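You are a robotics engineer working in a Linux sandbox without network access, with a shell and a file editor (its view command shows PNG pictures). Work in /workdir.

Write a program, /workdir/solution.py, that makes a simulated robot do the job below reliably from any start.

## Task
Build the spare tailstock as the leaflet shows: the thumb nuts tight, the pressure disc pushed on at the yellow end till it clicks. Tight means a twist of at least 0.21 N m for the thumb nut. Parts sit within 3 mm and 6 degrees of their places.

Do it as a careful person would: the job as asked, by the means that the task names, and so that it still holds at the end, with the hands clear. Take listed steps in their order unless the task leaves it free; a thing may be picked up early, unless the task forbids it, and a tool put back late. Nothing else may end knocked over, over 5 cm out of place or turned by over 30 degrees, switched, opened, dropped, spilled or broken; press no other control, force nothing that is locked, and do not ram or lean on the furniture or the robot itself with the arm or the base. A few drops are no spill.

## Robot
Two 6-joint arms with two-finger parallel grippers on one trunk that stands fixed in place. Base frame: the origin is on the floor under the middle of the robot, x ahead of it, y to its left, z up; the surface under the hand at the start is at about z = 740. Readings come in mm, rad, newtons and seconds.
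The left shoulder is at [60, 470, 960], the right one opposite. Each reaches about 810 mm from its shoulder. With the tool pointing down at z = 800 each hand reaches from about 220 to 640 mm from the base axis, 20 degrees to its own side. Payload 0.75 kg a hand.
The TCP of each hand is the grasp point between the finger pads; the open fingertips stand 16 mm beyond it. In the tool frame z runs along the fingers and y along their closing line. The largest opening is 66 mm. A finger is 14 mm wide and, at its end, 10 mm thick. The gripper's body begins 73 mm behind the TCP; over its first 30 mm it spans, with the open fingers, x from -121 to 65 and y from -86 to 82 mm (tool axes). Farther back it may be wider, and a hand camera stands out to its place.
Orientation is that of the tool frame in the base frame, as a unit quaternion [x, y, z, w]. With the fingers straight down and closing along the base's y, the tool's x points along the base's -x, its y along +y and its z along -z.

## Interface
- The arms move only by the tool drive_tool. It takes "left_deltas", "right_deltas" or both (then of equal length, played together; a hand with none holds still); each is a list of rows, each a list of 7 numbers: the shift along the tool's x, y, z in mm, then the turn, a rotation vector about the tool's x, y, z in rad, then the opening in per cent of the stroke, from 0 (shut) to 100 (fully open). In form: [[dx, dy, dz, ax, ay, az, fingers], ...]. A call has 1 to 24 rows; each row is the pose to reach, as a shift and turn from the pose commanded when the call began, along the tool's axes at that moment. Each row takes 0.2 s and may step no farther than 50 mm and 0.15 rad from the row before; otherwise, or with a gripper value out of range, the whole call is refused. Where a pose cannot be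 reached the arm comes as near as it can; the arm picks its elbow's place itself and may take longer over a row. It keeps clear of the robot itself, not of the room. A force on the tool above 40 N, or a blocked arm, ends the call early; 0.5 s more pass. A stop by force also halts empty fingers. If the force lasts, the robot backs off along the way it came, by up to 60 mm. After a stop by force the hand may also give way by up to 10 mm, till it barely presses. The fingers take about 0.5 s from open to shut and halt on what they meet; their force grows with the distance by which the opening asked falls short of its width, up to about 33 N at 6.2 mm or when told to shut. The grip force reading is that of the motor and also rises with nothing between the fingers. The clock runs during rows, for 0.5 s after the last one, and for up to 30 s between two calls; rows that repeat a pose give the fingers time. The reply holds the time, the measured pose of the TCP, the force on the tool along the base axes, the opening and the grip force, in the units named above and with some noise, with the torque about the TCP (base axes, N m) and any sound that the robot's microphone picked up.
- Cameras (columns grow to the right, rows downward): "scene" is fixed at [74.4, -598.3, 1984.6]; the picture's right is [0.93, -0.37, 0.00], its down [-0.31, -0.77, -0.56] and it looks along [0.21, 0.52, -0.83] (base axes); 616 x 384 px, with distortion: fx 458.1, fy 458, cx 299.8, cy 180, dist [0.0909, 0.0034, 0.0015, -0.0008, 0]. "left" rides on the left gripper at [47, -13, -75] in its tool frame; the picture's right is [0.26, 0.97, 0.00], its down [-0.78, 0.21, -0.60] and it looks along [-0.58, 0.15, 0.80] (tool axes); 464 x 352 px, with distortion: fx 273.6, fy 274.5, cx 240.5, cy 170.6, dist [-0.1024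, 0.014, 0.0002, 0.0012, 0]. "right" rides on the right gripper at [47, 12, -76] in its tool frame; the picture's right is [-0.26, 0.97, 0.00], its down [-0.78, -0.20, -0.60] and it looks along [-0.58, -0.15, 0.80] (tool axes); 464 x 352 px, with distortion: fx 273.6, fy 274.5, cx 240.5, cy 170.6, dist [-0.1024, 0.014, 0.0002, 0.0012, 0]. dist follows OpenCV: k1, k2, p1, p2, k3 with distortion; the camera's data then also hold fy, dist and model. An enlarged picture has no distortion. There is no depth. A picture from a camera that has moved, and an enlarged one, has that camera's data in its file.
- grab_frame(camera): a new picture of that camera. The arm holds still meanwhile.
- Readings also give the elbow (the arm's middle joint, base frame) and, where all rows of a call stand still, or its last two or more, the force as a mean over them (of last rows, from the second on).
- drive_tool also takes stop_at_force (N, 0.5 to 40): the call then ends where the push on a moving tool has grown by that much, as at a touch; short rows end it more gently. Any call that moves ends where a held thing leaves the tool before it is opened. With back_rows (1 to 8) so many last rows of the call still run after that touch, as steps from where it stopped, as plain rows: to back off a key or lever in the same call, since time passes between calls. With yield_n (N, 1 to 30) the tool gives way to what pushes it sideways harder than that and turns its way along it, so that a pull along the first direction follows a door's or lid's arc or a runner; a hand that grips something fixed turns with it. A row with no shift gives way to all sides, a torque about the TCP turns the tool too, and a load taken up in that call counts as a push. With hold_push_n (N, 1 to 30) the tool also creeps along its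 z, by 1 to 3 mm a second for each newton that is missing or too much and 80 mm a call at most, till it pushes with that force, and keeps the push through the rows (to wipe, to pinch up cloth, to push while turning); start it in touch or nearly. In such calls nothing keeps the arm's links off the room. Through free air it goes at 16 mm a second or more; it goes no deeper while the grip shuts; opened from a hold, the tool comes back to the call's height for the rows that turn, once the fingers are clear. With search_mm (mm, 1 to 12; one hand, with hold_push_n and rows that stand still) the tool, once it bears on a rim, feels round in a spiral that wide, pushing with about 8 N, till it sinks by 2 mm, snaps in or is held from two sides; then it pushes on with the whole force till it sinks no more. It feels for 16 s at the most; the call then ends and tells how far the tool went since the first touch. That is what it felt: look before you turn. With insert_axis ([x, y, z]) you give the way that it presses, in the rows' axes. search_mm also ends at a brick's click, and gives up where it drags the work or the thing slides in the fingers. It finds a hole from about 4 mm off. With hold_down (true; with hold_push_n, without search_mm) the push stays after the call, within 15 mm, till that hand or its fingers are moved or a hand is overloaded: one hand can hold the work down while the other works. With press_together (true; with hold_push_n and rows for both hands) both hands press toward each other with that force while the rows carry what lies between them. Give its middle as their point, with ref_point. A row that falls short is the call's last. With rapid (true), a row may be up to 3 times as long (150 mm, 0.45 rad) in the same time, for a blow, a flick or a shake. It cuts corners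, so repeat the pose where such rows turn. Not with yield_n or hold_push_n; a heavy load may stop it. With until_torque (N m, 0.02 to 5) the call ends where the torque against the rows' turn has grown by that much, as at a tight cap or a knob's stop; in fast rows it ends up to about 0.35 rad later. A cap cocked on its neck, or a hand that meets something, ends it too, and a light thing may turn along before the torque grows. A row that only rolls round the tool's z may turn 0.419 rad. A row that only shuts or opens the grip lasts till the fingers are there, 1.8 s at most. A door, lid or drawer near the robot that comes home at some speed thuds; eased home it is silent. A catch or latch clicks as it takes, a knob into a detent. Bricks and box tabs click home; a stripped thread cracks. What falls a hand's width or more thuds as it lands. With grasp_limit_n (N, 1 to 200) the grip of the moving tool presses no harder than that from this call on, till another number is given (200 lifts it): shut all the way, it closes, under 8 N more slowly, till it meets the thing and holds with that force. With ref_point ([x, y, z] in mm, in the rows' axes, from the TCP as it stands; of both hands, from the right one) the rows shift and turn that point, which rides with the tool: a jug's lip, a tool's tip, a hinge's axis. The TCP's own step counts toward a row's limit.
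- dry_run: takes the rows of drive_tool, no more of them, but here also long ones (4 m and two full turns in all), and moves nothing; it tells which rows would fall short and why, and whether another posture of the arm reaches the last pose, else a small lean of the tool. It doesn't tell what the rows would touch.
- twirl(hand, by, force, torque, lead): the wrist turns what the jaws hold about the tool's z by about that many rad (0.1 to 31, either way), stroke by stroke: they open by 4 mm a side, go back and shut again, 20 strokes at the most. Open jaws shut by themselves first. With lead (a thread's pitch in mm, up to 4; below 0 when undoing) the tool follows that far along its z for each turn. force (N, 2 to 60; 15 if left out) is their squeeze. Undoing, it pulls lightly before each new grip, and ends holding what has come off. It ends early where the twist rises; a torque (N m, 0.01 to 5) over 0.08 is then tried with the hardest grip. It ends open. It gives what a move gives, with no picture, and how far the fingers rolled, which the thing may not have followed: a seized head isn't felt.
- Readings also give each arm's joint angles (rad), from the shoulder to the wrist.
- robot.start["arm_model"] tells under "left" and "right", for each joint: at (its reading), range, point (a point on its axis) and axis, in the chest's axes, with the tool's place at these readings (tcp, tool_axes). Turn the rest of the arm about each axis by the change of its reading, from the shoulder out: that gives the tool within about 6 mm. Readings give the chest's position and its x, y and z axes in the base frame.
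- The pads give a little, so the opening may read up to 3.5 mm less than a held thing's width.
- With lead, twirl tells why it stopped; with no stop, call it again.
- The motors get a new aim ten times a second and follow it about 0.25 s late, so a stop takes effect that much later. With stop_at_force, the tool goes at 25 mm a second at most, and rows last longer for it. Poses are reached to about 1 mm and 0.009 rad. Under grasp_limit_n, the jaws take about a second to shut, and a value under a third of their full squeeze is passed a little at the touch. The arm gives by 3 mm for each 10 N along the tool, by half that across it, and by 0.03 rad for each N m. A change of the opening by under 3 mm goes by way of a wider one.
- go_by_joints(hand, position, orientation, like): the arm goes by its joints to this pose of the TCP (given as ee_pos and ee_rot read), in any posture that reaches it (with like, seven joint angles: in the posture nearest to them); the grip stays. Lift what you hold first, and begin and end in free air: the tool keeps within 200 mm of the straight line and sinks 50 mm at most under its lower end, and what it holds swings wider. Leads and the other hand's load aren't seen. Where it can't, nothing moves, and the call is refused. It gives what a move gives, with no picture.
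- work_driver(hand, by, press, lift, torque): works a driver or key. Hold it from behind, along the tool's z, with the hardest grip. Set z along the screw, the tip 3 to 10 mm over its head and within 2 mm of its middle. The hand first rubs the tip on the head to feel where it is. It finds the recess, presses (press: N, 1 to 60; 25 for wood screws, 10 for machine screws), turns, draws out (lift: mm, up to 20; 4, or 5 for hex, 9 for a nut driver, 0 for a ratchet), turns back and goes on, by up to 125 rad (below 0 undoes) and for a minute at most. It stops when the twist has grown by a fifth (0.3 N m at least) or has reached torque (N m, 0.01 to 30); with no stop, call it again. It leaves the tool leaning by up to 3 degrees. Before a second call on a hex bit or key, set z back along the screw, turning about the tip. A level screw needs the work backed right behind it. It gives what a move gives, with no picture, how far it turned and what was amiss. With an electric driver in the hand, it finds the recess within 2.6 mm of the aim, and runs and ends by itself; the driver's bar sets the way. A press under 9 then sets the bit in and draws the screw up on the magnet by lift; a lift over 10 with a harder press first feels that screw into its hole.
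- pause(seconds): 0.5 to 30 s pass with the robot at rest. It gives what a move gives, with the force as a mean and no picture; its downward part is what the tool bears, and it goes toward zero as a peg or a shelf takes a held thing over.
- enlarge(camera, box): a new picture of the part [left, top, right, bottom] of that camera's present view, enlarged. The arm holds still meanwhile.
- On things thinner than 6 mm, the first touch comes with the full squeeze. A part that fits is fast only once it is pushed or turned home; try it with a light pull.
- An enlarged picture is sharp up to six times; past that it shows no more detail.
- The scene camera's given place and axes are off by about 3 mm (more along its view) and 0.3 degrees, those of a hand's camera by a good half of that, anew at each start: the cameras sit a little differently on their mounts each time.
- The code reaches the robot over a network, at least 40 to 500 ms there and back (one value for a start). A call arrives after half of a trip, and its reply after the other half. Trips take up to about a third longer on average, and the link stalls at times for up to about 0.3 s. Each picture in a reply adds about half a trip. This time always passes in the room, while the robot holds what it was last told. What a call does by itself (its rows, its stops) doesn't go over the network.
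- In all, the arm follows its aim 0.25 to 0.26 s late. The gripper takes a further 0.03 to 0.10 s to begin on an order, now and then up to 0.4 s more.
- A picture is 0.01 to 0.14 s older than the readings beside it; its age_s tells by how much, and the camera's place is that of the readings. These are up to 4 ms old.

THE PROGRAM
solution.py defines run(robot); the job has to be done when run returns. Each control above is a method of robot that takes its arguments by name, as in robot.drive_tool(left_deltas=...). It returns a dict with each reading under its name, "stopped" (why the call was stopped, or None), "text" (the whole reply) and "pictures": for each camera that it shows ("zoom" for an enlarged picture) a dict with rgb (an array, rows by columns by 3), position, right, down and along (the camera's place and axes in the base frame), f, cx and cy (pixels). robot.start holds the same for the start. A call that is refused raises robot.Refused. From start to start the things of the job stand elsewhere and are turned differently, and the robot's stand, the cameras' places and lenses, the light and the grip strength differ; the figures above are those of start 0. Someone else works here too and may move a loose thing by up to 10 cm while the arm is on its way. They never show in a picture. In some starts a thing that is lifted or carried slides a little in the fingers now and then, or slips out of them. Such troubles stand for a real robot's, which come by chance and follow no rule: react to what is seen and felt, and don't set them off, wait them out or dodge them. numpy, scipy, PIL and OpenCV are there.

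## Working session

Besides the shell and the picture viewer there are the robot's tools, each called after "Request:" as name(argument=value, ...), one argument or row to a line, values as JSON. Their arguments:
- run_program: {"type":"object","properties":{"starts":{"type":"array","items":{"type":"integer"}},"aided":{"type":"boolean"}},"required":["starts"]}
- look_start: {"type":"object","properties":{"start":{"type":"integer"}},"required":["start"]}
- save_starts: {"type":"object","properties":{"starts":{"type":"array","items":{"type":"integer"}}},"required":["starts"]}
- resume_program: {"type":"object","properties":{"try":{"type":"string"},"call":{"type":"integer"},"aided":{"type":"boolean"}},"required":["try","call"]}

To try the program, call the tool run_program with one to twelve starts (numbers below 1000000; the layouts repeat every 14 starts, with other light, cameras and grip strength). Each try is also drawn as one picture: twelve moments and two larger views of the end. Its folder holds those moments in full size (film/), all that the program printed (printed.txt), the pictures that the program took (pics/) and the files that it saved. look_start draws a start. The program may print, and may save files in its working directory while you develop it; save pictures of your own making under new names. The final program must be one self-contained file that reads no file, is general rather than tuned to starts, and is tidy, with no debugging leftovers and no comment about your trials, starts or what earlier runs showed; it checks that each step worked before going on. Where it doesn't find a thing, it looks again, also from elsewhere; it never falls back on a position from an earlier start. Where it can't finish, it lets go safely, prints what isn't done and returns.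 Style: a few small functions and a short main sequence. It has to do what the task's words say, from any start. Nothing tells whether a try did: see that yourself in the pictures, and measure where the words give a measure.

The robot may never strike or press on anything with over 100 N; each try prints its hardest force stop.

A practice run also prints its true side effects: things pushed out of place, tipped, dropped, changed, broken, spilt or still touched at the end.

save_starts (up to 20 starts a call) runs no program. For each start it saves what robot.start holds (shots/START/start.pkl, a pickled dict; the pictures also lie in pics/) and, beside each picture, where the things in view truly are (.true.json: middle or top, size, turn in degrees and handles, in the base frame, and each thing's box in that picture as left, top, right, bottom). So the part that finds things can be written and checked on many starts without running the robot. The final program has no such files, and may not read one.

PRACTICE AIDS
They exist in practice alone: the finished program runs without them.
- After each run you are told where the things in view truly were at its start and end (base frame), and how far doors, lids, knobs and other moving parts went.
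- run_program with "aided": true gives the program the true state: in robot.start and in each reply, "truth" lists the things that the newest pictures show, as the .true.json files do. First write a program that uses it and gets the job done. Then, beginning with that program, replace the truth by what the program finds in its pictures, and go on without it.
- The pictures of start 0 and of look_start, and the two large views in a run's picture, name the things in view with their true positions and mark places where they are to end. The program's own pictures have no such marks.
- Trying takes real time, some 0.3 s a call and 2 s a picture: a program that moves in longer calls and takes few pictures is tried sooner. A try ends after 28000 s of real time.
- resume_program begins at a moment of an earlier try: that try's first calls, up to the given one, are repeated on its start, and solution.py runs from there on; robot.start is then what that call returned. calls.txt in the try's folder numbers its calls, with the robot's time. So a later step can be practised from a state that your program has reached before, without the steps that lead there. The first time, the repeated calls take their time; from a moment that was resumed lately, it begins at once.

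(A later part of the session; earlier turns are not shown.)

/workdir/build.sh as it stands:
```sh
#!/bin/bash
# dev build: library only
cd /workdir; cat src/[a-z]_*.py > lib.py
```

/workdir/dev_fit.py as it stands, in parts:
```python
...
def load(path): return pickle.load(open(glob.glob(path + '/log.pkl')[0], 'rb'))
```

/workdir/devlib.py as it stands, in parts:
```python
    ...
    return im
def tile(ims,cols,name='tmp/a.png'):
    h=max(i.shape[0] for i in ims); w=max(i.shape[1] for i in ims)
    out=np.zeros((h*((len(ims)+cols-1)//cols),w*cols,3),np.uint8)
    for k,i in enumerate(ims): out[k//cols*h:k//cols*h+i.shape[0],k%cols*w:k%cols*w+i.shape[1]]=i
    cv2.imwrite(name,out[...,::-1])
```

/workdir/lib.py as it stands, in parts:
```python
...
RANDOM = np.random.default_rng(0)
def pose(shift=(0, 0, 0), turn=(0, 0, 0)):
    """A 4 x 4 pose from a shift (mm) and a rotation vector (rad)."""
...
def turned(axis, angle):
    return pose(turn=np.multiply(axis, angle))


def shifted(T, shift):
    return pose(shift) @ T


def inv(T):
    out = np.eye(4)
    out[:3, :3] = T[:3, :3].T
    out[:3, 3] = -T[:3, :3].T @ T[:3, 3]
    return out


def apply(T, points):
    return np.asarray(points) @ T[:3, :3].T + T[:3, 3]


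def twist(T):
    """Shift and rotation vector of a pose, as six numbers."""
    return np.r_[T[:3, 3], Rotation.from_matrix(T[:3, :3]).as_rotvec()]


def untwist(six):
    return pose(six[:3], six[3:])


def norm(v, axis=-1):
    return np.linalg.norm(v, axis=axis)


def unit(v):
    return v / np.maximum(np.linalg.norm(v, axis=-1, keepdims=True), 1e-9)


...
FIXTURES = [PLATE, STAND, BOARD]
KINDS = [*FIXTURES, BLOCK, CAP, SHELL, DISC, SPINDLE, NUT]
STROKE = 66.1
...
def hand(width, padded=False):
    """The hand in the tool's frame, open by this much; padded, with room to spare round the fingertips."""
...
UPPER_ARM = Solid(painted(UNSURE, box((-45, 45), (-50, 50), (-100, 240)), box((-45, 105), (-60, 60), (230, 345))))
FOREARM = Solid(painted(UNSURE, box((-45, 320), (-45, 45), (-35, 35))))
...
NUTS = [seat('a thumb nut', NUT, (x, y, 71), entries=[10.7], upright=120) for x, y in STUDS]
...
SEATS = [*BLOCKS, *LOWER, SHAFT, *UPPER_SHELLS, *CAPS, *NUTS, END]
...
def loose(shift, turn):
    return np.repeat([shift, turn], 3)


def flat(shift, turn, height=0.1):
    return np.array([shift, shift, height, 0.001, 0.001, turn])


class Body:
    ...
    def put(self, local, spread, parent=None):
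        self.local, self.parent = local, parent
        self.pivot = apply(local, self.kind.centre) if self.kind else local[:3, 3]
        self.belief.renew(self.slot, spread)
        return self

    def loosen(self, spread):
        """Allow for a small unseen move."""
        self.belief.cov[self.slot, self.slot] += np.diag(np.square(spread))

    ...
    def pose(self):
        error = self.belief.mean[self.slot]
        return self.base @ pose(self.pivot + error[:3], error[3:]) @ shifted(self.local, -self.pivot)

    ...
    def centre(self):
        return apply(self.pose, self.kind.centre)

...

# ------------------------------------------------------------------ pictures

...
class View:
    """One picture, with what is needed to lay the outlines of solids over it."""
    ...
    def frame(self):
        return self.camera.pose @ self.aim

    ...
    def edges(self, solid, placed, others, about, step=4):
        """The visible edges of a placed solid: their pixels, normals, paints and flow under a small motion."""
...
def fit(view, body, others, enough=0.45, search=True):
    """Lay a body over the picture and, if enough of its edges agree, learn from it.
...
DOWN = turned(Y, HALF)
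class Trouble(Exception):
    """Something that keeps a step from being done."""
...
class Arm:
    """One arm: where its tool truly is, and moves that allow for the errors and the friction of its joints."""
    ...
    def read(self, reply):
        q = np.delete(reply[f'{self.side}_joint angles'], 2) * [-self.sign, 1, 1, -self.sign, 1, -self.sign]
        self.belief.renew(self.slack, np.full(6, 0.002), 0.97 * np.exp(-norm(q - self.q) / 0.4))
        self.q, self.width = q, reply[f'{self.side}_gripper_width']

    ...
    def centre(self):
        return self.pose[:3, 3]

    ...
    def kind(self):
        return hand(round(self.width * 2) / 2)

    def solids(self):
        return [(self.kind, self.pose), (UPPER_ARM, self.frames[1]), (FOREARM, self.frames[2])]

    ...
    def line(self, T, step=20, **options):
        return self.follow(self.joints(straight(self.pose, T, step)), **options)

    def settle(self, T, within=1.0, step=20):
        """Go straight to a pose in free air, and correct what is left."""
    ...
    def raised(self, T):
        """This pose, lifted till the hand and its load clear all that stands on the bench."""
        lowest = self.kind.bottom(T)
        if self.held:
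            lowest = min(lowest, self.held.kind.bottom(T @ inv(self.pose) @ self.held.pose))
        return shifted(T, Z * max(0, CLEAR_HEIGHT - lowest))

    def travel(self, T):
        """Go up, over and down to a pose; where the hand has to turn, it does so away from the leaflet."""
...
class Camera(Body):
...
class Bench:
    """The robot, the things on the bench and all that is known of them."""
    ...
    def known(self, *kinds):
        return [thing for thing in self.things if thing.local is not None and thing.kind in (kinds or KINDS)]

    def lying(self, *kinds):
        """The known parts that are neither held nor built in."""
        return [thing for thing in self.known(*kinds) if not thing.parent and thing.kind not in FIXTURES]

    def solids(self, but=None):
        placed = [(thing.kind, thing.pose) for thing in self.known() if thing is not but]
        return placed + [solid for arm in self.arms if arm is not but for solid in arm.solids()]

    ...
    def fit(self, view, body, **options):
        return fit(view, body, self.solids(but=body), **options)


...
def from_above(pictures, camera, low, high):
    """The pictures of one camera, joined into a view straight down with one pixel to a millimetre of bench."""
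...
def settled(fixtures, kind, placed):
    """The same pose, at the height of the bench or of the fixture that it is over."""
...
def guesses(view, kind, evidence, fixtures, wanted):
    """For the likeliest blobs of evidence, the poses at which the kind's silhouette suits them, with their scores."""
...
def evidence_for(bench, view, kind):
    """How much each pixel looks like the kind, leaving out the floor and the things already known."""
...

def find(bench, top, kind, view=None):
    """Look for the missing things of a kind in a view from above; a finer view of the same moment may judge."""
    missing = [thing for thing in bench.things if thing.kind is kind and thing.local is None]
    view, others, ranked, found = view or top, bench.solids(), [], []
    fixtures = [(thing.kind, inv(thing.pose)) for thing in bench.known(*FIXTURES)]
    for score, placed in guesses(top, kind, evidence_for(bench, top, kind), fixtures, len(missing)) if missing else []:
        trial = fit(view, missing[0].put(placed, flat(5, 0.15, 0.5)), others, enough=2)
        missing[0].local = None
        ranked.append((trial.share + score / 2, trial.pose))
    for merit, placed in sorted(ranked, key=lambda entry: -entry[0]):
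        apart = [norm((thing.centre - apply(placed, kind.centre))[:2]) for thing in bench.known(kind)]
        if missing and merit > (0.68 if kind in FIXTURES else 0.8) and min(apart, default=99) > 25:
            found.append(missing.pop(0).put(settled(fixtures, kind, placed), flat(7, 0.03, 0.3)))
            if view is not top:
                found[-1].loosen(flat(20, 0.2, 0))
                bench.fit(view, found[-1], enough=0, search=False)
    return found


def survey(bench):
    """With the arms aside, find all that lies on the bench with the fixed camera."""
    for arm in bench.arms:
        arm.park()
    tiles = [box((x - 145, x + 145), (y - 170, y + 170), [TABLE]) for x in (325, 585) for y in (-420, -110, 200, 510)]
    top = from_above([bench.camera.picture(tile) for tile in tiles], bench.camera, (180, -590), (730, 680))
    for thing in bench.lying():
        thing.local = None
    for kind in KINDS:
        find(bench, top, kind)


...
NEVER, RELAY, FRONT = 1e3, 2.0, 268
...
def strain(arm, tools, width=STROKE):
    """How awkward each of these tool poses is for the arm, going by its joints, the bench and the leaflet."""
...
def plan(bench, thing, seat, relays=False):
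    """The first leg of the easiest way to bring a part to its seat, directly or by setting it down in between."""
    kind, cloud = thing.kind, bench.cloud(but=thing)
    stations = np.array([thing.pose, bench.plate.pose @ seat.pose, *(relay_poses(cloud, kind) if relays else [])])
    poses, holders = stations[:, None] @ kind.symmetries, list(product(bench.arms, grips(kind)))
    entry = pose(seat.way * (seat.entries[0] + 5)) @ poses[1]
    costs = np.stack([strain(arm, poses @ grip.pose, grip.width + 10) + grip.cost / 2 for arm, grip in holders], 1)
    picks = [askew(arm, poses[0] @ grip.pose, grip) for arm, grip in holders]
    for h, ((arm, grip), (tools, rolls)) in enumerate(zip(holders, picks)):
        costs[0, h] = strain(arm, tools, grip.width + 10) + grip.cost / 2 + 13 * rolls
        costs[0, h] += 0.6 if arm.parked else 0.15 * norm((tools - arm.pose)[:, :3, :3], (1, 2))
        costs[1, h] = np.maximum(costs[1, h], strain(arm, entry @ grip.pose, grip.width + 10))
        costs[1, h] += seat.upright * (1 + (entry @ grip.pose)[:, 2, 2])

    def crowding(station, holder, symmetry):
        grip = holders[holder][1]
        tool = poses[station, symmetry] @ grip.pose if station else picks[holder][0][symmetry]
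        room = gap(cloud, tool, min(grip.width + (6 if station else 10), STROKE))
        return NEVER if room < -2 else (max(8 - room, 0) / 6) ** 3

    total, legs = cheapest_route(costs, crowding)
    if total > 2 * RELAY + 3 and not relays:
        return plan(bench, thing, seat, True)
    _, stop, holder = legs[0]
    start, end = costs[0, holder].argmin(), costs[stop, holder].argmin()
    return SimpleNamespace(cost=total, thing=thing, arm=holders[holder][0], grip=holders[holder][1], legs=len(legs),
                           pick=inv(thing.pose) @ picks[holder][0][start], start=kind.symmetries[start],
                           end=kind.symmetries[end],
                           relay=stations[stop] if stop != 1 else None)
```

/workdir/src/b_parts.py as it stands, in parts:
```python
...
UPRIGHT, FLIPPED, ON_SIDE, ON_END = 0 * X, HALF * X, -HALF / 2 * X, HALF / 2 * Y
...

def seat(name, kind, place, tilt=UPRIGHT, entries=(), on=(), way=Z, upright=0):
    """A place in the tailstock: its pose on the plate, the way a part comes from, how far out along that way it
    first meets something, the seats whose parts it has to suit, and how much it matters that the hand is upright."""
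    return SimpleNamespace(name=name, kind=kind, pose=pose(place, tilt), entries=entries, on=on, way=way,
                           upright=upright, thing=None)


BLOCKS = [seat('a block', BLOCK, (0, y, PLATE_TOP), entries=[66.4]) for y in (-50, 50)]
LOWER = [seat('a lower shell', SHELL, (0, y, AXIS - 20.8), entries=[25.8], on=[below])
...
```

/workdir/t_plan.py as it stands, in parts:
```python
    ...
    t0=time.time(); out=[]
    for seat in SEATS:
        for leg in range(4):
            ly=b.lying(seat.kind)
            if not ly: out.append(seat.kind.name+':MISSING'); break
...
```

```bash
cd /workdir; sed -i 's/if total > 2 \* RELAY + 3 and not relays/if total > 2 * RELAY + 1.7 and not relays/' src/g_plan.py
python3 - <<'EOF'
p='src/f_find.py'; s=open(p).read()
a=s.index("def find(bench"); b=s.index("def survey")
s=s[:a]+'''def find(bench, top, kind, view=None, hints=()):
    """Look for the missing things of a kind in a view from above; a finer view of the same moment may judge."""
    missing = [thing for thing in bench.things if thing.kind is kind and thing.local is None]
    view, others, ranked, found = view or top, bench.solids(), [], []
    fixtures = [(thing.kind, inv(thing.pose)) for thing in bench.known(*FIXTURES)]
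    ideas = [*hints, *guesses(top, kind, evidence_for(bench, top, kind), fixtures, len(missing))] if missing else []
    for score, placed in ideas:
        trial = fit(view, missing[0].put(placed, flat(5, 0.15, 0.5)), others, enough=2)
        missing[0].local = None
        ranked.append((trial.share + score / 2, trial.pose))
    for merit, placed in sorted(ranked, key=lambda entry: -entry[0]):
        apart = [norm((thing.centre - apply(placed, kind.centre))[:2]) for thing in bench.known(kind)]
        if missing and merit > (0.68 if kind in FIXTURES else 0.8) and min(apart, default=99) > 25:
            found.append(missing.pop(0).put(settled(fixtures, kind, placed), flat(7, 0.03, 0.3)))
            if view is not top:
                found[-1].loosen(flat(20, 0.2, 0))
                bench.fit(view, found[-1], enough=0, search=False)
    return found


'''+s[b:]
open(p,'w').write(s)
EOF
cat > src/h_job.py <<'EOF'


# ------------------------------------------------------------------ looking with the hands

def look(arm, *things):
    """A view of these things from the arm's camera."""
    points = [apply(thing.pose, thing.kind.corners) for thing in things]
    points = np.vstack([np.vstack([p + 8 * unit(p - p.mean(0)) for p in points])]) if things else None
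    return View(arm.camera.picture(points), arm.camera)


def viewpoint(arm, target, heading=0.0):
    """The easiest tool pose with this heading from which the hand's camera has a good view of the target."""
    x, y, _ = target - arm.shoulder
    tools = np.array([arm.raised(pose(target, Z * np.arctan2(y, x)) @ turned(Y, -lean) @ turned(Z, heading) @ DOWN
                                 @ pose((60, -15 * arm.sign, -170))) for lean in np.arange(0, 1, 0.1)])
    return tools[strain(arm, tools).argmin()]


def calibrate(bench, arm):
    """Learn the errors of the arm's joints and camera from a few looks at its fingers and at the plate."""
    good = 0
    for heading in (0, 0.9, -0.9, 0.4, -0.4, 0):
        arm.travel(viewpoint(arm, bench.plate.centre, heading))
        view = look(arm)
        bench.fit(view, arm)
        good += bench.fit(view, bench.plate).share > 0.45
        if good == 3:
            return
    raise Trouble(f"the {arm.side} hand's camera does not find the plate")


def inspect(bench, arm, thing):
    """Find a part anew from close by: it may have been moved, or lie otherwise than it seemed from afar."""
    picture, middle, hint = arm.camera.picture(), thing.centre[:2], (0.6, thing.pose)
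    view, thing.local = View(picture, arm.camera), None
    found = find(bench, from_above([picture], arm.camera, middle - 160, middle + 160), thing.kind, view, [hint])
    for other in bench.known():
        if other not in found and not other.parent and norm(other.centre[:2] - middle) < 70 + other.kind.radius:
            bench.fit(view, other)
    return found


def backed(tool, distance):
    """A tool pose, drawn back between upward and along the fingers, so that they pass a part between them."""
    return tool @ pose(distance * unit(unit(tool[2, :3] * [1, 0, 1]) - Z))


# ------------------------------------------------------------------ picking up

def approach(bench, seat):
    """Bring a hand over the handiest part for a seat, and make sure how that part lies."""
    seen = []
    for _ in range(8):
        if not bench.lying(seat.kind):
            survey(bench)
            continue
        move = min((plan(bench, thing, seat) for thing in bench.lying(seat.kind)), key=lambda move: move.cost)
        arm, hover = move.arm, backed(move.thing.pose @ move.pick, 55)
        off = twist(inv(arm.pose) @ hover)
        if move.thing in seen and move.cost < NEVER and norm(off[:3]) < 25 and norm(off[3:]) < 0.4:
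            return move
        if move.cost > NEVER:
            arm = min(bench.arms, key=lambda arm: norm(move.thing.centre - arm.shoulder))
            hover = viewpoint(arm, move.thing.centre)
        arm.opening = min(100 * (move.grip.width + 22) / STROKE, 100)
        arm.travel(hover)
        seen = inspect(bench, arm, move.thing)
        if not seen:
            survey(bench)
    raise Trouble('found no part for it that can be picked up')


def take(bench, move):
    """Grip the part and lift it; tells whether it is in the hand."""
    arm, thing, grip = move.arm, move.thing, move.grip
    arm.opening = min(100 * (grip.width + 11) / STROKE, 100)
    arm.line(backed(thing.pose @ move.pick, 24))
    thing.loosen(flat(0.7, 0.015))
    if bench.fit(look(arm, thing), thing).share < 0.4:
        return False
    arm.settle(backed(thing.pose @ move.pick, 14), 1.5)
    arm.settle(thing.pose @ move.pick, 1.2, 8)
    arm.grip(0)
    if not -4.5 < arm.width - grip.width < 2.5:
        release(arm, grip.width)
        return False
    ideal = inv(move.start @ grip.pose)
    off = twist(pose(-grip.pad) @ inv(arm.pose) @ thing.pose @ move.start @ grip.pose @ pose(grip.pad))
    local = pose(grip.pad) @ untwist(off * [1, 0, 1, 0, 1, 0]) @ pose(-grip.pad) @ inv(grip.pose) @ inv(move.start)
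    arm.held = thing.put(local, [0.5, 0.25, 0.5, 0.008, 0.01, 0.008], arm)
    return arm.line(shifted(arm.pose, 30 * Z), 8, learn=False)


def release(arm, width):
    """Open the fingers and draw back."""
    arm.held = None
    arm.grip(width + 8)
    arm.line(backed(arm.pose, 45), 12, learn=False)


def still_held(bench, arm, view):
    """Measure anew how the part sits in the hand, since it may slide."""
    for slide in (1.0, 5.0):
        arm.held.loosen(np.array([1, 0.03, 1, 0.001, 0.03, 0.001]) * slide)
        if arm.width > 5 and bench.fit(view, arm.held).share > 0.45:
            return True
    return False


# ------------------------------------------------------------------ putting in place

def seat_pose(bench, seat):
    """Where a part belongs, given how the parts that it has to suit sit on the plate."""
    errors = [seat_error(bench, below, below.thing) for below in seat.on]
    x, y, _, _, _, yaw = np.mean(errors, 0) if errors else np.zeros(6)
    place = seat.pose[:3, 3]
    return bench.plate.pose @ pose(place + [x, y, 0], Z * yaw * (len(errors) == 1)) @ pose(-place) @ seat.pose


def seat_error(bench, seat, thing):
    """How far a part is shifted and turned from its seat, in the plate's axes."""
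    T = inv(bench.plate.pose) @ thing.pose @ thing.kind.symmetries
    nearest = T[np.sum(T[:, :3, :3] * seat.pose[:3, :3], (1, 2)).argmax()]
    return np.r_[(nearest - seat.pose)[:3, 3], twist(nearest @ inv(seat.pose))[3:]]


def mount(bench, move, seat):
    """Carry the held part to its seat and slide it home; tells whether it got there."""
    arm, thing, way = move.arm, move.thing, bench.plate.pose[:3, :3] @ seat.way

    def tool(out, aside=0):
        return shifted(seat_pose(bench, seat) @ move.end, way * out + aside) @ inv(thing.pose) @ arm.pose

    def sight():
        view = look(arm)
        for other in (bench.plate, *[below.thing for below in seat.on]):
            bench.fit(view, other)
        return still_held(bench, arm, view)

    def short():
        return (thing.pose - seat_pose(bench, seat))[:3, 3] @ way

    if not (arm.travel(tool(seat.entries[0] + 14)) and sight()):
        return False
    for attempt in range(6):
        aside = np.cross(way, RANDOM.normal(size=3)) * 0.3 * attempt
        arm.settle(tool(seat.entries[0] + 4), 1.0)
        if not sight():
            return False
        arm.settle(tool(seat.entries[0] + 2.5, aside), 0.6)
        for depth in (*np.maximum(np.subtract(seat.entries, 6), -1.5), -1.5):
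            arm.line(tool(depth, aside), 4 if depth > 0 else 7, learn=False)
            print('  depth', depth, 'short', round(short(), 1), arm.reply[f'{arm.side}_wrist_force'], arm.reply['stopped'])
            if short() > max(depth, 0) + 3:
                break
        else:
            return True
    return False


def set_down(bench, move):
    """Stand the held part on the bench, for another grip or the other hand."""
    arm, thing = move.arm, move.thing

    def tool(out):
        return shifted(move.relay @ move.end, Z * out) @ inv(thing.pose) @ arm.pose

    if not (arm.travel(tool(20)) and still_held(bench, arm, look(arm, thing))):
        return False
    arm.settle(tool(6), 1.5)
    arm.line(tool(-2), 3, learn=False)
    thing.put(shifted(move.relay @ move.end, (thing.pose - move.relay)[:3, 3] * [1, 1, 0]), flat(2, 0.03))
    release(arm, move.grip.width)
    return True


def fill(bench, seat):
    """Bring a part to a seat."""
    for _ in range(9):
        move = approach(bench, seat)
        arm, thing = move.arm, move.thing
        if not take(bench, move):
            continue
        if move.relay is not None:
            if not set_down(bench, move):
                raise Trouble('lost')
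        elif mount(bench, move, seat):
            thing.put(inv(bench.plate.pose) @ thing.pose, loose(0.7, 0.012), bench.plate)
            if seat in NUTS:
                tighten(bench, move, seat)
            release(arm, move.grip.width)
            view = look(arm)
            bench.fit(view, bench.plate)
            bench.fit(view, thing)
            error = seat_error(bench, seat, thing)
            print('seated', seat.name, error[:3].round(1), np.degrees(error[3:]).round(1))
            seat.thing = thing
            return
        else:
            raise Trouble('not mounted')
    raise Trouble('too many tries')


def tighten(bench, move, seat):
    raise Trouble('nuts not written')


def prepare(bench):
    survey(bench)
    if bench.plate.local is None:
        raise Trouble('the plate was not found')
    for arm in bench.arms[::-1]:
        calibrate(bench, arm)


def run(robot):
    bench = Bench(robot)
    try:
        prepare(bench)
        for seat in SEATS:
            fill(bench, seat)
    except Trouble as trouble:
        print('Not done:', trouble)
EOF
cat > dev_tail.py <<'EOF'


# ================================================================== DEVELOPMENT ONLY
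import pickle as _pickle, io as _io, zlib as _zlib, base64 as _b64, time as _time, os as _os, traceback as _tb
np.set_printoptions(precision=2, suppress=True, linewidth=200)
DEV = SimpleNamespace(calls=0, clock=0, bench=None, pic=0, truth=None, t0=_time.time(), view=None)
_print = print


def print(*a):
    _print(f'[{DEV.calls} {DEV.clock:.0f}s]', *a)


class Spy:
    def __init__(self, robot):
        self.robot, self.start, self.Refused = robot, robot.start, robot.Refused

    def __getattr__(self, name):
        def call(**kw):
            try:
                r = getattr(self.robot, name)(**kw)
            except self.Refused as e:
                print('REFUSED', name, str(e)[:300])
                raise
            DEV.calls += 1
            DEV.clock = r.get('clock', DEV.clock)
            if r.get('truth'):
                DEV.truth = r['truth']
            if r.get('stopped'):
                print('STOPPED', name, r['stopped'])
            extra = [l for l in r.get('text', '').split('\n') if l and not l.startswith(('left_', 'right_', 'clock', 'chest'))]
            if extra and name != 'enlarge':
                print('TEXT', name, extra)
            if 'left_joint angles' in r:
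                DEV.last = {k: v for k, v in r.items() if k not in ('pictures', 'truth')}
            return r
        return call


def _ids():
    d = {id(k): ('kind', i) for i, k in enumerate(KINDS)}
    return d


def dump_state(bench):
    ids = _ids()

    class P(_pickle.Pickler):
        def persistent_id(self, o):
            if o is bench.robot:
                return ('robot', 0)
            if id(o) in ids:
                return ids[id(o)]
            if isinstance(o, (Bench, Body, Arm, Belief)):
                pass
            if isinstance(o, type) and o.__name__ in ('Bench', 'Body', 'Arm', 'Belief', 'Camera'):
                return ('class', o.__name__)
            if isinstance(o, np.ndarray) and o.ndim == 3 and o.dtype == np.uint8:
                return ('none', 0)
    f = _io.BytesIO()
    P(f).dump((bench, [s.thing for s in SEATS], DEV.calls))
    return _zlib.compress(f.getvalue(), 1)


def load_state(data, robot):
    class U(_pickle.Unpickler):
        def persistent_load(self, p):
            return {'robot': lambda: robot, 'kind': lambda: KINDS[p[1]], 'class': lambda: globals()[p[1]], 'none': lambda: None}[p[0]]()
    bench, things, DEV.calls = U(_io.BytesIO(_zlib.decompress(data))).load()
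    for s, t in zip(SEATS, things):
        s.thing = t
    return bench


def save(name, data):
    with open(name, 'wb') as f:
        f.write(data)


def overlay(view, solids, scale=1.5):
    im = cv2.resize(np.uint8(view.rgb.clip(0, 255)), None, fx=scale, fy=scale, interpolation=cv2.INTER_CUBIC)
    for i, (s, T) in enumerate(solids):
        if s in (UPPER_ARM, FOREARM):
            continue
        try:
            e = view.edges(s, T, solids[:i] + solids[i + 1:], T[:3, 3], step=4)
        except Exception:
            continue
        for p in e.pixel:
            u, v = ((p + .5) * scale).astype(int)
            im[v:v + 2, u:u + 2] = (255, 0, 0)
    return im


def flush_overlay():
    if DEV.view is not None:
        view, n = DEV.view
        DEV.view = None
        cv2.imwrite(f'o{n:04d}.jpg', overlay(view, DEV.bench.solids())[..., ::-1])


_bench_fit, _picture, _send, _fill, _take, _survey, _inspect = Bench.fit, Camera.picture, Arm.send, fill, take, survey, inspect


def _fit(self, view, body, **options):
    before = body.pose
    seen = inv(view.frame) @ before
    r = _bench_fit(self, view, body, **options)
    now = inv(view.frame) @ body.pose
    name = body.side if isinstance(body, Arm) else body.kind.name
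    print(f'    fit {name}{"*" if body is not None and any(a.held is body for a in self.arms) else ""} {r.share:.2f}/{r.seen:.0f} moved',
          view.frame[:3, :3] @ (now - seen)[:3, 3], round(np.degrees(norm(twist(now @ inv(seen))[3:])), 1))
    DEV.view = (view, DEV.calls)
    return r


def _pic(self, points=None):
    flush_overlay()
    p = _picture(self, points)
    if self.name != 'scene':
        save(f's{DEV.calls:04d}.state', dump_state(DEV.bench))
        save(f'p{DEV.calls:04d}.pkl', _pickle.dumps((self.name, {k: v for k, v in p.items()}, DEV.truth)))
    return p


def _snd(self, commands, **options):
    flush_overlay()
    return _send(self, commands, **options)


def fill(bench, seat):
    save(f'c{DEV.calls:04d}.state', dump_state(bench))
    print('=====', SEATS.index(seat), seat.name, 'real', round(_time.time() - DEV.t0), 'errors', *[np.degrees(a.error).round(1) for a in bench.arms])
    if SEATS.index(seat) >= STOP_AT:
        raise Trouble('dev stop')
    return _fill(bench, seat)


def take(bench, move):
    T = move.thing.pose @ move.pick
    print('take', move.thing.kind.name, move.arm.side, 'at', move.thing.centre.round(), 'tool z', T[:3, 2], 'cost %.1f' % move.cost, 'relay', None if move.relay is None else move.relay[:3, 3].round())
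    r = _take(bench, move)
    print('  taken', r, 'width', move.arm.width, 'of', move.grip.width)
    return r


def survey(bench):
    _survey(bench)
    print('survey', ' '.join('%s%s%s' % (t.kind.name[:3], t.centre[:2].round().astype(int), {1: '', -1: 'F', 0: 'S'}[round(t.pose[2, 2])]) for t in bench.known() if not t.parent),
          'missing', [t.kind.name for t in bench.things if t.local is None])


def inspect(bench, arm, thing):
    was = thing.centre
    found = _inspect(bench, arm, thing)
    print('inspect', thing.kind.name, arm.side, was.round(), '->', [(t.centre.round(1), round(t.pose[2, 2], 1)) for t in found])
    return found


Bench.fit, Camera.picture, Arm.send = _fit, _pic, _snd
_run, _prepare, _Bench = run, prepare, Bench.__init__


def _init(self, robot):
    DEV.bench = self
    if RESUME:
        old = load_state(_b64.b64decode(RESUME), robot)
        self.__dict__.update(old.__dict__)
        for arm in self.arms:
            arm.bench = self
    else:
        _Bench(self, robot)


def prepare(bench):
    if not RESUME:
        _prepare(bench)


def run(robot):
    Bench.__init__ = _init
    if RESUME:
        load_state(_b64.b64decode(RESUME), None)
    try:
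        EXPERIMENT(Spy(robot)) if EXPERIMENT else _run(Spy(robot))
    except Exception:
        _print(_tb.format_exc())
    flush_overlay()
    save(f'c{DEV.calls:04d}_end.state', dump_state(DEV.bench))
    print('real time', round(_time.time() - DEV.t0))


EXPERIMENT = None
EOF
cat > mk.sh <<'EOF'
#!/bin/bash
# usage: mk.sh STOP_AT [state file] [experiment file]
cd /workdir; ./build.sh
cat lib.py dev_tail.py > solution.py
echo "STOP_AT = ${1:-99}" >> solution.py
if [ -n "$2" ] && [ "$2" != "-" ]; then echo "RESUME = '$(base64 -w0 $2)'" >> solution.py; else echo "RESUME = None" >> solution.py; fi
if [ -n "$3" ]; then cat $3 >> solution.py; fi
python3 -c "import solution"
EOF
chmod +x mk.sh
python3 - <<'EOF'
p='/workdir/src/h_job.py'; s=open(p).read()
s=s.replace("""        for seat in SEATS:
            fill(bench, seat)""","""        for seat in SEATS:
            if not seat.thing:
                fill(bench, seat)""")
open(p,'w').write(s)
EOF
./mk.sh 1
```

```text
(no output)
```

Request:
run_program(
  starts=[0],
  aided=true,
)

```text
start 0: the program ran to its end; ended at 107 s after 50 calls; force stops 0; side effects: none; picture: runs/012_start0/film.png
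truly, at the start (base frame, mm): 
truly, at the end (base frame, mm): 
s]     fit block 0.79/286 moved [0.39 0.46 0.11] 0.0
[35 84s] TEXT drive_tool ["left joints allow a turn about the tool's z of: [1.571, -4.363]"]
[36 85s] TEXT drive_tool ["left joints allow a turn about the tool's z of: [1.571, -4.363]"]
[37 87s] TEXT drive_tool ["left joints allow a turn about the tool's z of: [1.571, -4.363]"]
[38 88s] TEXT drive_tool ["left joints allow a turn about the tool's z of: [1.571, -4.363]"]
[38 88s]   taken True width 27.7 of 28
[39 94s] TEXT drive_tool ["left joints allow a turn about the tool's z of: [0.524, -5.411]"]
[40 95s] TEXT drive_tool ["left joints allow a turn about the tool's z of: [0.524, -5.411]"]
[41 95s]     fit plate 0.81/17 moved [0.27 0.63 0.1 ] 0.1
[41 95s]     fit block* 0.75/250 moved [-0.52 -0.04  0.31] 0.3
[42 97s] TEXT drive_tool ["left joints allow a turn about the tool's z of: [0.524, -5.411]"]
[43 98s] TEXT drive_tool ["left joints allow a turn about the tool's z of: [0.524, -5.411]"]
[44 98s]     fit plate 0.86/10 moved [-0.33 -0.13 -0.05] 0.0
[44 98s]     fit block* 0.76/250 moved [ 0.03 -0.03 -0.02] 0.1
[45 99s] TEXT drive_tool ["left joints allow a turn about the tool's z of: [0.524, -5.411]"]
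[46 101s] TEXT drive_tool ["left joints allow a turn about the tool's z of: [0.524, -5.411]"]
[46 101s]   depth 60.400000000000006 short 60.1 [1.3, -1.9, -2.8] None
[47 104s] TEXT drive_tool ["left joints allow a turn about the tool's z of: [0.524, -5.411]"]
[47 104s]   depth -1.5 short 1.1 [-8.3, 8.3, -1.3] None
[48 105s] TEXT drive_tool ["left joints allow a turn about the tool's z of: [0.524, -5.411]"]
[49 107s] TEXT drive_tool ["left joints allow a turn about the tool's z of: [0.524, -5.411]"]
[50 107s]     fit plate 0.85/177 moved [-0.06  0.25  0.22] 0.1
[50 107s]     fit block 0.81/168 moved [ 0.12 -0.09 -0.85] 0.0
[50 107s] seated a block [0.7 0.1 0.6] [ 0.1 -0.1 -0.2]
Traceback (most recent call last):
  File "solution.py", line 1501, in run
    EXPERIMENT(Spy(robot)) if EXPERIMENT else _run(Spy(robot))
                                              ~~~~^^^^^^^^^^^^
  File "solution.py", line 1314, in run
    fill(bench, seat)
    ~~~~^^^^^^^^^^^^^
  File "solution.py", line 1449, in fill
    print('=====', SEATS.index(seat), seat.name, 'real', round(_time.time() - DEV.t0), 'errors', *[np.degrees(a.error).round(1) for a in bench.arms])
                   ~~~~~~~~~~~^^^^^^
ValueError: The truth value of an array with more than one element is ambiguous. Use a.any() or a.all()

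[50 107s] real time 78
```

```bash
cd /workdir; grep -v "joints allow" runs/012_start0/printed.txt | head -60; tail -3 runs/012_start0/calls.txt; ls runs/012_start0
```

```text
[15 17s] survey pla[440 143] spi[578 190] nut[ 347 -123] blo[500 366] blo[307 202] cap[ 485 -253] cap[605 -77] she[345 343] she[382 574]F she[ 456 -191]F she[ 481 -113]F dis[572  74]S spi[581 233]S nut[ 311 -323] nut[492 -55] nut[255 -17]S nut[ 330 -147] missing []
[18 43s]     fit right 0.84/100 moved [-0.6   0.03  1.51] 0.2
[18 43s]     fit plate 0.79/328 moved [ 3.43 13.98  3.59] 2.4
[20 46s]     fit right 0.83/99 moved [ 0.05  0.03 -0.05] 0.0
[20 46s]     fit plate 0.81/300 moved [-0.49  0.97  0.01] 0.1
[22 52s]     fit right 0.83/100 moved [ 0.01  0.02 -0.02] 0.1
[22 52s]     fit plate 0.76/336 moved [-0.32 -0.73 -0.83] 0.3
[26 66s]     fit left 0.86/91 moved [ 0.3  -0.71  2.35] 0.2
[26 66s]     fit plate 0.82/296 moved [ 0.66 -0.16  0.18] 2.6
[28 70s]     fit left 0.87/98 moved [ 0.01 -0.01  0.03] 0.0
[28 70s]     fit plate 0.81/278 moved [-2.19 -0.05 -0.92] 0.4
[30 75s]     fit left 0.84/94 moved [-0.01 -0.   -0.01] 0.0
[30 75s]     fit plate 0.83/259 moved [-0.03  0.92 -0.82] 0.1
[30 75s] ===== 0 a block real 54 errors [-0.2  0.1 -0.3  0.1  0.4 -2.5] [-0.7 -0.2 -0.2  1.4  2.1  0.5]
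[32 79s]     fit block 0.82/168 moved [-1.04  1.81  0.26] 0.2
[32 79s]     fit spindle rest 0.82/64 moved [-0.88  2.69 -0.58] 0.9
[32 79s]     fit spindle 0.71/65 moved [-0.06  3.04 -0.1 ] 1.7
[32 79s] inspect block left [500. 366. 761.] -> [(array([500. , 369.8, 761.1]), np.float64(1.0))]
[32 79s] take block left at [500. 370. 761.] tool z [-0. -0. -1.] cost 2.1 relay None
[34 82s]     fit block 0.79/286 moved [0.39 0.46 0.11] 0.0
[38 88s]   taken True width 27.7 of 28
[41 95s]     fit plate 0.81/17 moved [0.27 0.63 0.1 ] 0.1
[41 95s]     fit block* 0.75/250 moved [-0.52 -0.04  0.31] 0.3
[44 98s]     fit plate 0.86/10 moved [-0.33 -0.13 -0.05] 0.0
[44 98s]     fit block* 0.76/250 moved [ 0.03 -0.03 -0.02] 0.1
[46 101s]   depth 60.400000000000006 short 60.1 [1.3, -1.9, -2.8] None
[47 104s]   depth -1.5 short 1.1 [-8.3, 8.3, -1.3] None
[50 107s]     fit plate 0.85/177 moved [-0.06  0.25  0.22] 0.1
[50 107s]     fit block 0.81/168 moved [ 0.12 -0.09 -0.85] 0.0
[50 107s] seated a block [0.7 0.1 0.6] [ 0.1 -0.1 -0.2]
Traceback (most recent call last):
  File "solution.py", line 1501, in run
    EXPERIMENT(Spy(robot)) if EXPERIMENT else _run(Spy(robot))
                                              ~~~~^^^^^^^^^^^^
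  File "solution.py", line 1314, in run
    fill(bench, seat)
    ~~~~^^^^^^^^^^^^^
  File "solution.py", line 1449, in fill
    print('=====', SEATS.index(seat), seat.name, 'real', round(_time.time() - DEV.t0), 'errors', *[np.degrees(a.error).round(1) for a in bench.arms])
                   ~~~~~~~~~~~^^^^^^
ValueError: The truth value of an array with more than one element is ambiguous. Use a.any() or a.all()

[50 107s] real time 78
48 105.3 s drive_tool
49 107.1 s drive_tool
50 107.2 s enlarge
c0030.state
c0050.state
c0050_end.state
calls.txt
film
film.png
o0018.jpg
o0020.jpg
o0022.jpg
o0026.jpg
o0028.jpg
o0030.jpg
o0032.jpg
o0034.jpg
o0041.jpg
o0044.jpg
o0050.jpg
p0018.pkl
p0020.pkl
p0022.pkl
p0026.pkl
p0028.pkl
p0030.pkl
p0032.pkl
p0034.pkl
p0041.pkl
p0044.pkl
p0050.pkl
pics
printed.txt
s0018.state
s0020.state
s0022.state
s0026.state
s0028.state
s0030.state
s0032.state
s0034.state
s0041.state
s0044.state
s0050.state
solution.py
```

View /workdir/runs/012_start0/film.png

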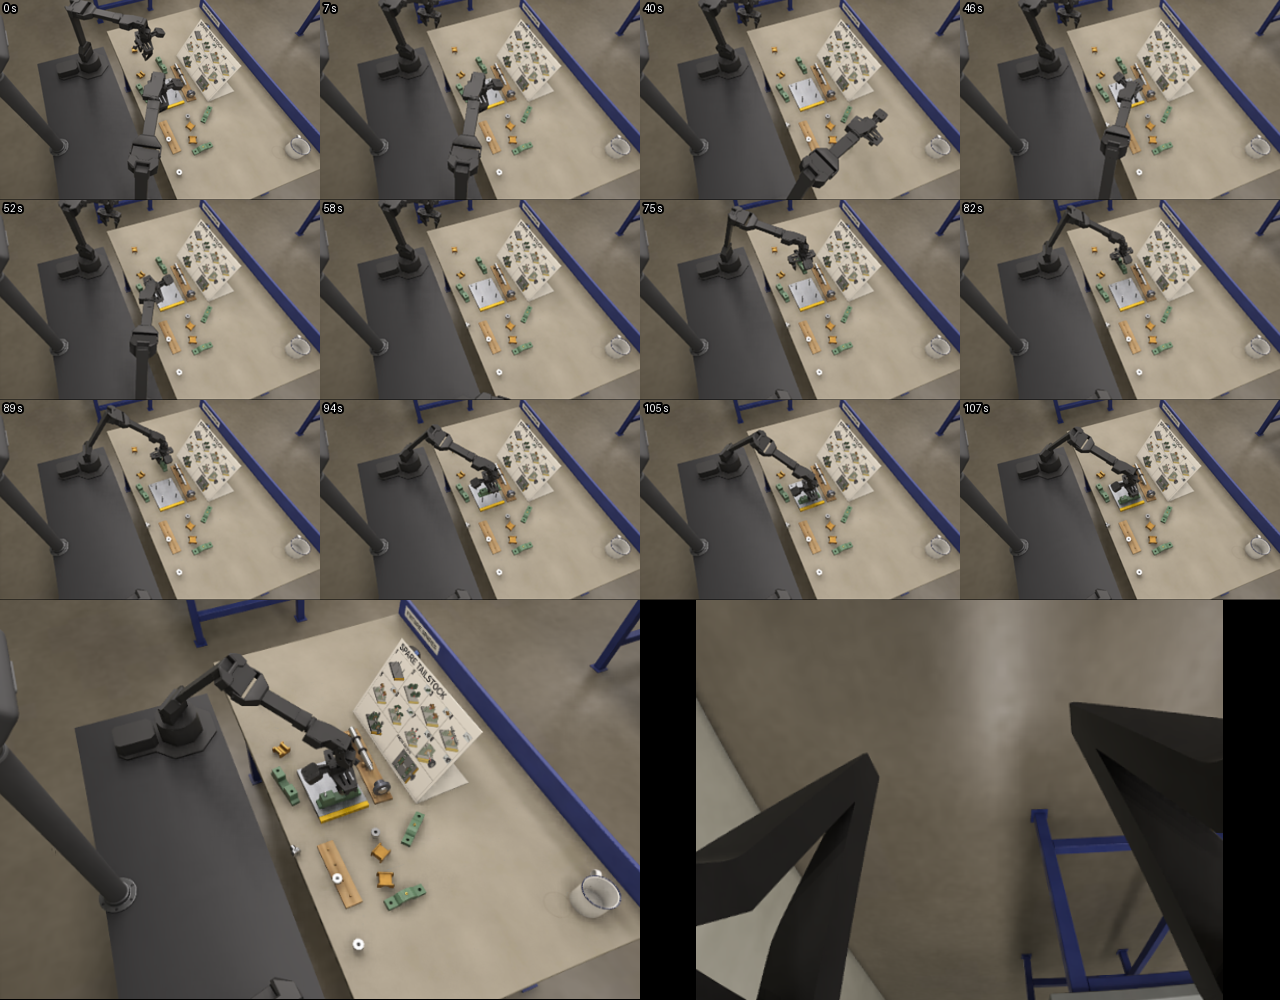

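```bash
cd /workdir; cat > ov.py <<'EOF'
import sys,cv2,numpy as np,glob
d=glob.glob(f'runs/{sys.argv[1]}*')[0] if not sys.argv[1].startswith('runs') else sys.argv[1]
ims=[]
for n in sys.argv[2:]:
    im=cv2.imread(f'{d}/o{int(n):04d}.jpg'); cv2.putText(im,n,(5,20),0,.7,(0,255,255),2); ims.append(im)
cols=2 if len(ims)<=4 else 3
if len(ims)>4: ims=[cv2.resize(i,None,fx=.75,fy=.75,interpolation=cv2.INTER_AREA) for i in ims]
h=max(i.shape[0] for i in ims); w=max(i.shape[1] for i in ims)
out=np.zeros((h*((len(ims)+cols-1)//cols),w*min(cols,len(ims)),3),np.uint8)
for k,i in enumerate(ims): out[k//cols*h:k//cols*h+i.shape[0],k%cols*w:k%cols*w+i.shape[1]]=i
cv2.imwrite('tmp/a.png',out)
EOF
python3 ov.py 012 26 32 34 41 44 50
```

```text
(no output)
```

View /workdir/tmp/a.png

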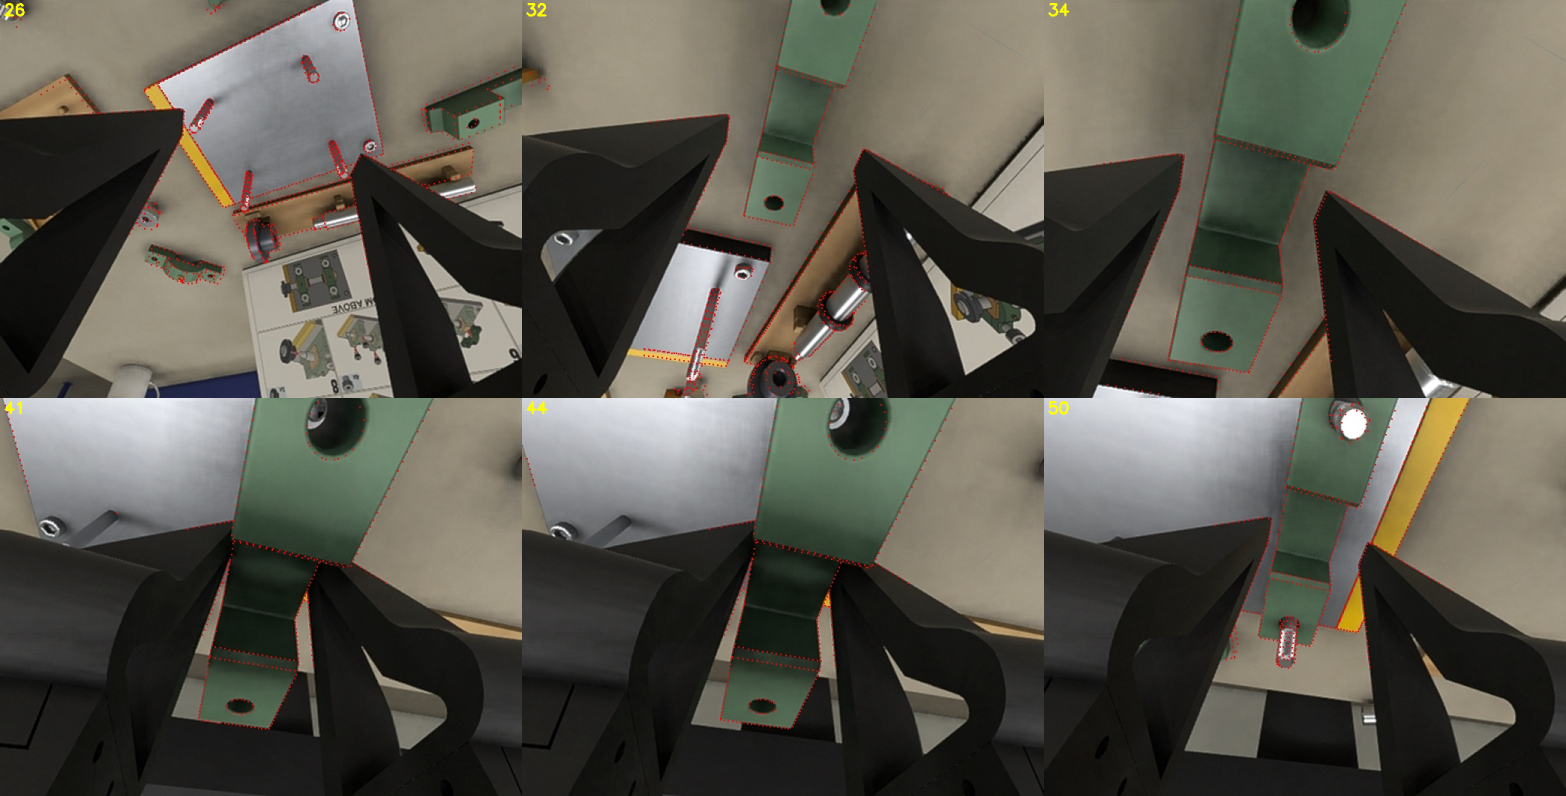

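```bash
cd /workdir; python3 - <<'EOF'
p='src/b_parts.py'; s=open(p).read()
a=s.index("def seat(name"); b=s.index("BLOCKS = ")
s=s[:a]+'''class Seat:
    """A place in the tailstock: its pose on the plate, the way a part comes from, how far out along that way it
    first meets something, the seats whose parts it has to suit, and how much it matters that the hand is upright."""

    def __init__(self, name, kind, place, tilt=UPRIGHT, entries=(), on=(), way=Z, upright=0):
        self.name, self.kind, self.pose, self.entries = name, kind, pose(place, tilt), entries
        self.on, self.way, self.upright, self.thing = on, way, upright, None


'''+s[b:].replace("seat(","Seat(")
open(p,'w').write(s)
p='dev_tail.py'; s=open(p).read()
s=s.replace("('left_', 'right_', 'clock', 'chest')","('left_', 'right_', 'clock', 'chest', 'left joints allow', 'right joints allow')")
s=s.replace("round(t.pose[2, 2], 1)","round(float(t.pose[2, 2]), 1)")
s=s.replace("""def print(*a):
    _print(f'[{DEV.calls} {DEV.clock:.0f}s]', *a)""","""def print(*a):
    line = f'[{DEV.calls} {DEV.clock:.0f}s] ' + ' '.join(str(x) for x in a)
    with open('log.txt', 'a') as f:
        f.write(line + '\\n')
    if 'Not done' in line or 'real time' in line:
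        _print(line)""")
open(p,'w').write(s)
EOF
./mk.sh 9
```

```text
(no output)
```

Request:
run_program(
  starts=[0,2],
  aided=true,
)

```text
start 0: the program ran to its end; ended at 448 s after 243 calls; force stops 0; side effects: ts high1 is still touched; picture: runs/013_start0/film.png
truly, at the start (base frame, mm): 
truly, at the end (base frame, mm): 
[243 448s] Not done: not mounted
[243 448s] real time 353

start 2: the program ran to its end; ended at 293 s after 113 calls; force stops 0; side effects: ts block0 is still touched; picture: runs/013_start2/film.png
truly, at the start (base frame, mm): 
truly, at the end (base frame, mm): 
[113 293s] Not done: not mounted
[113 293s] real time 258
```

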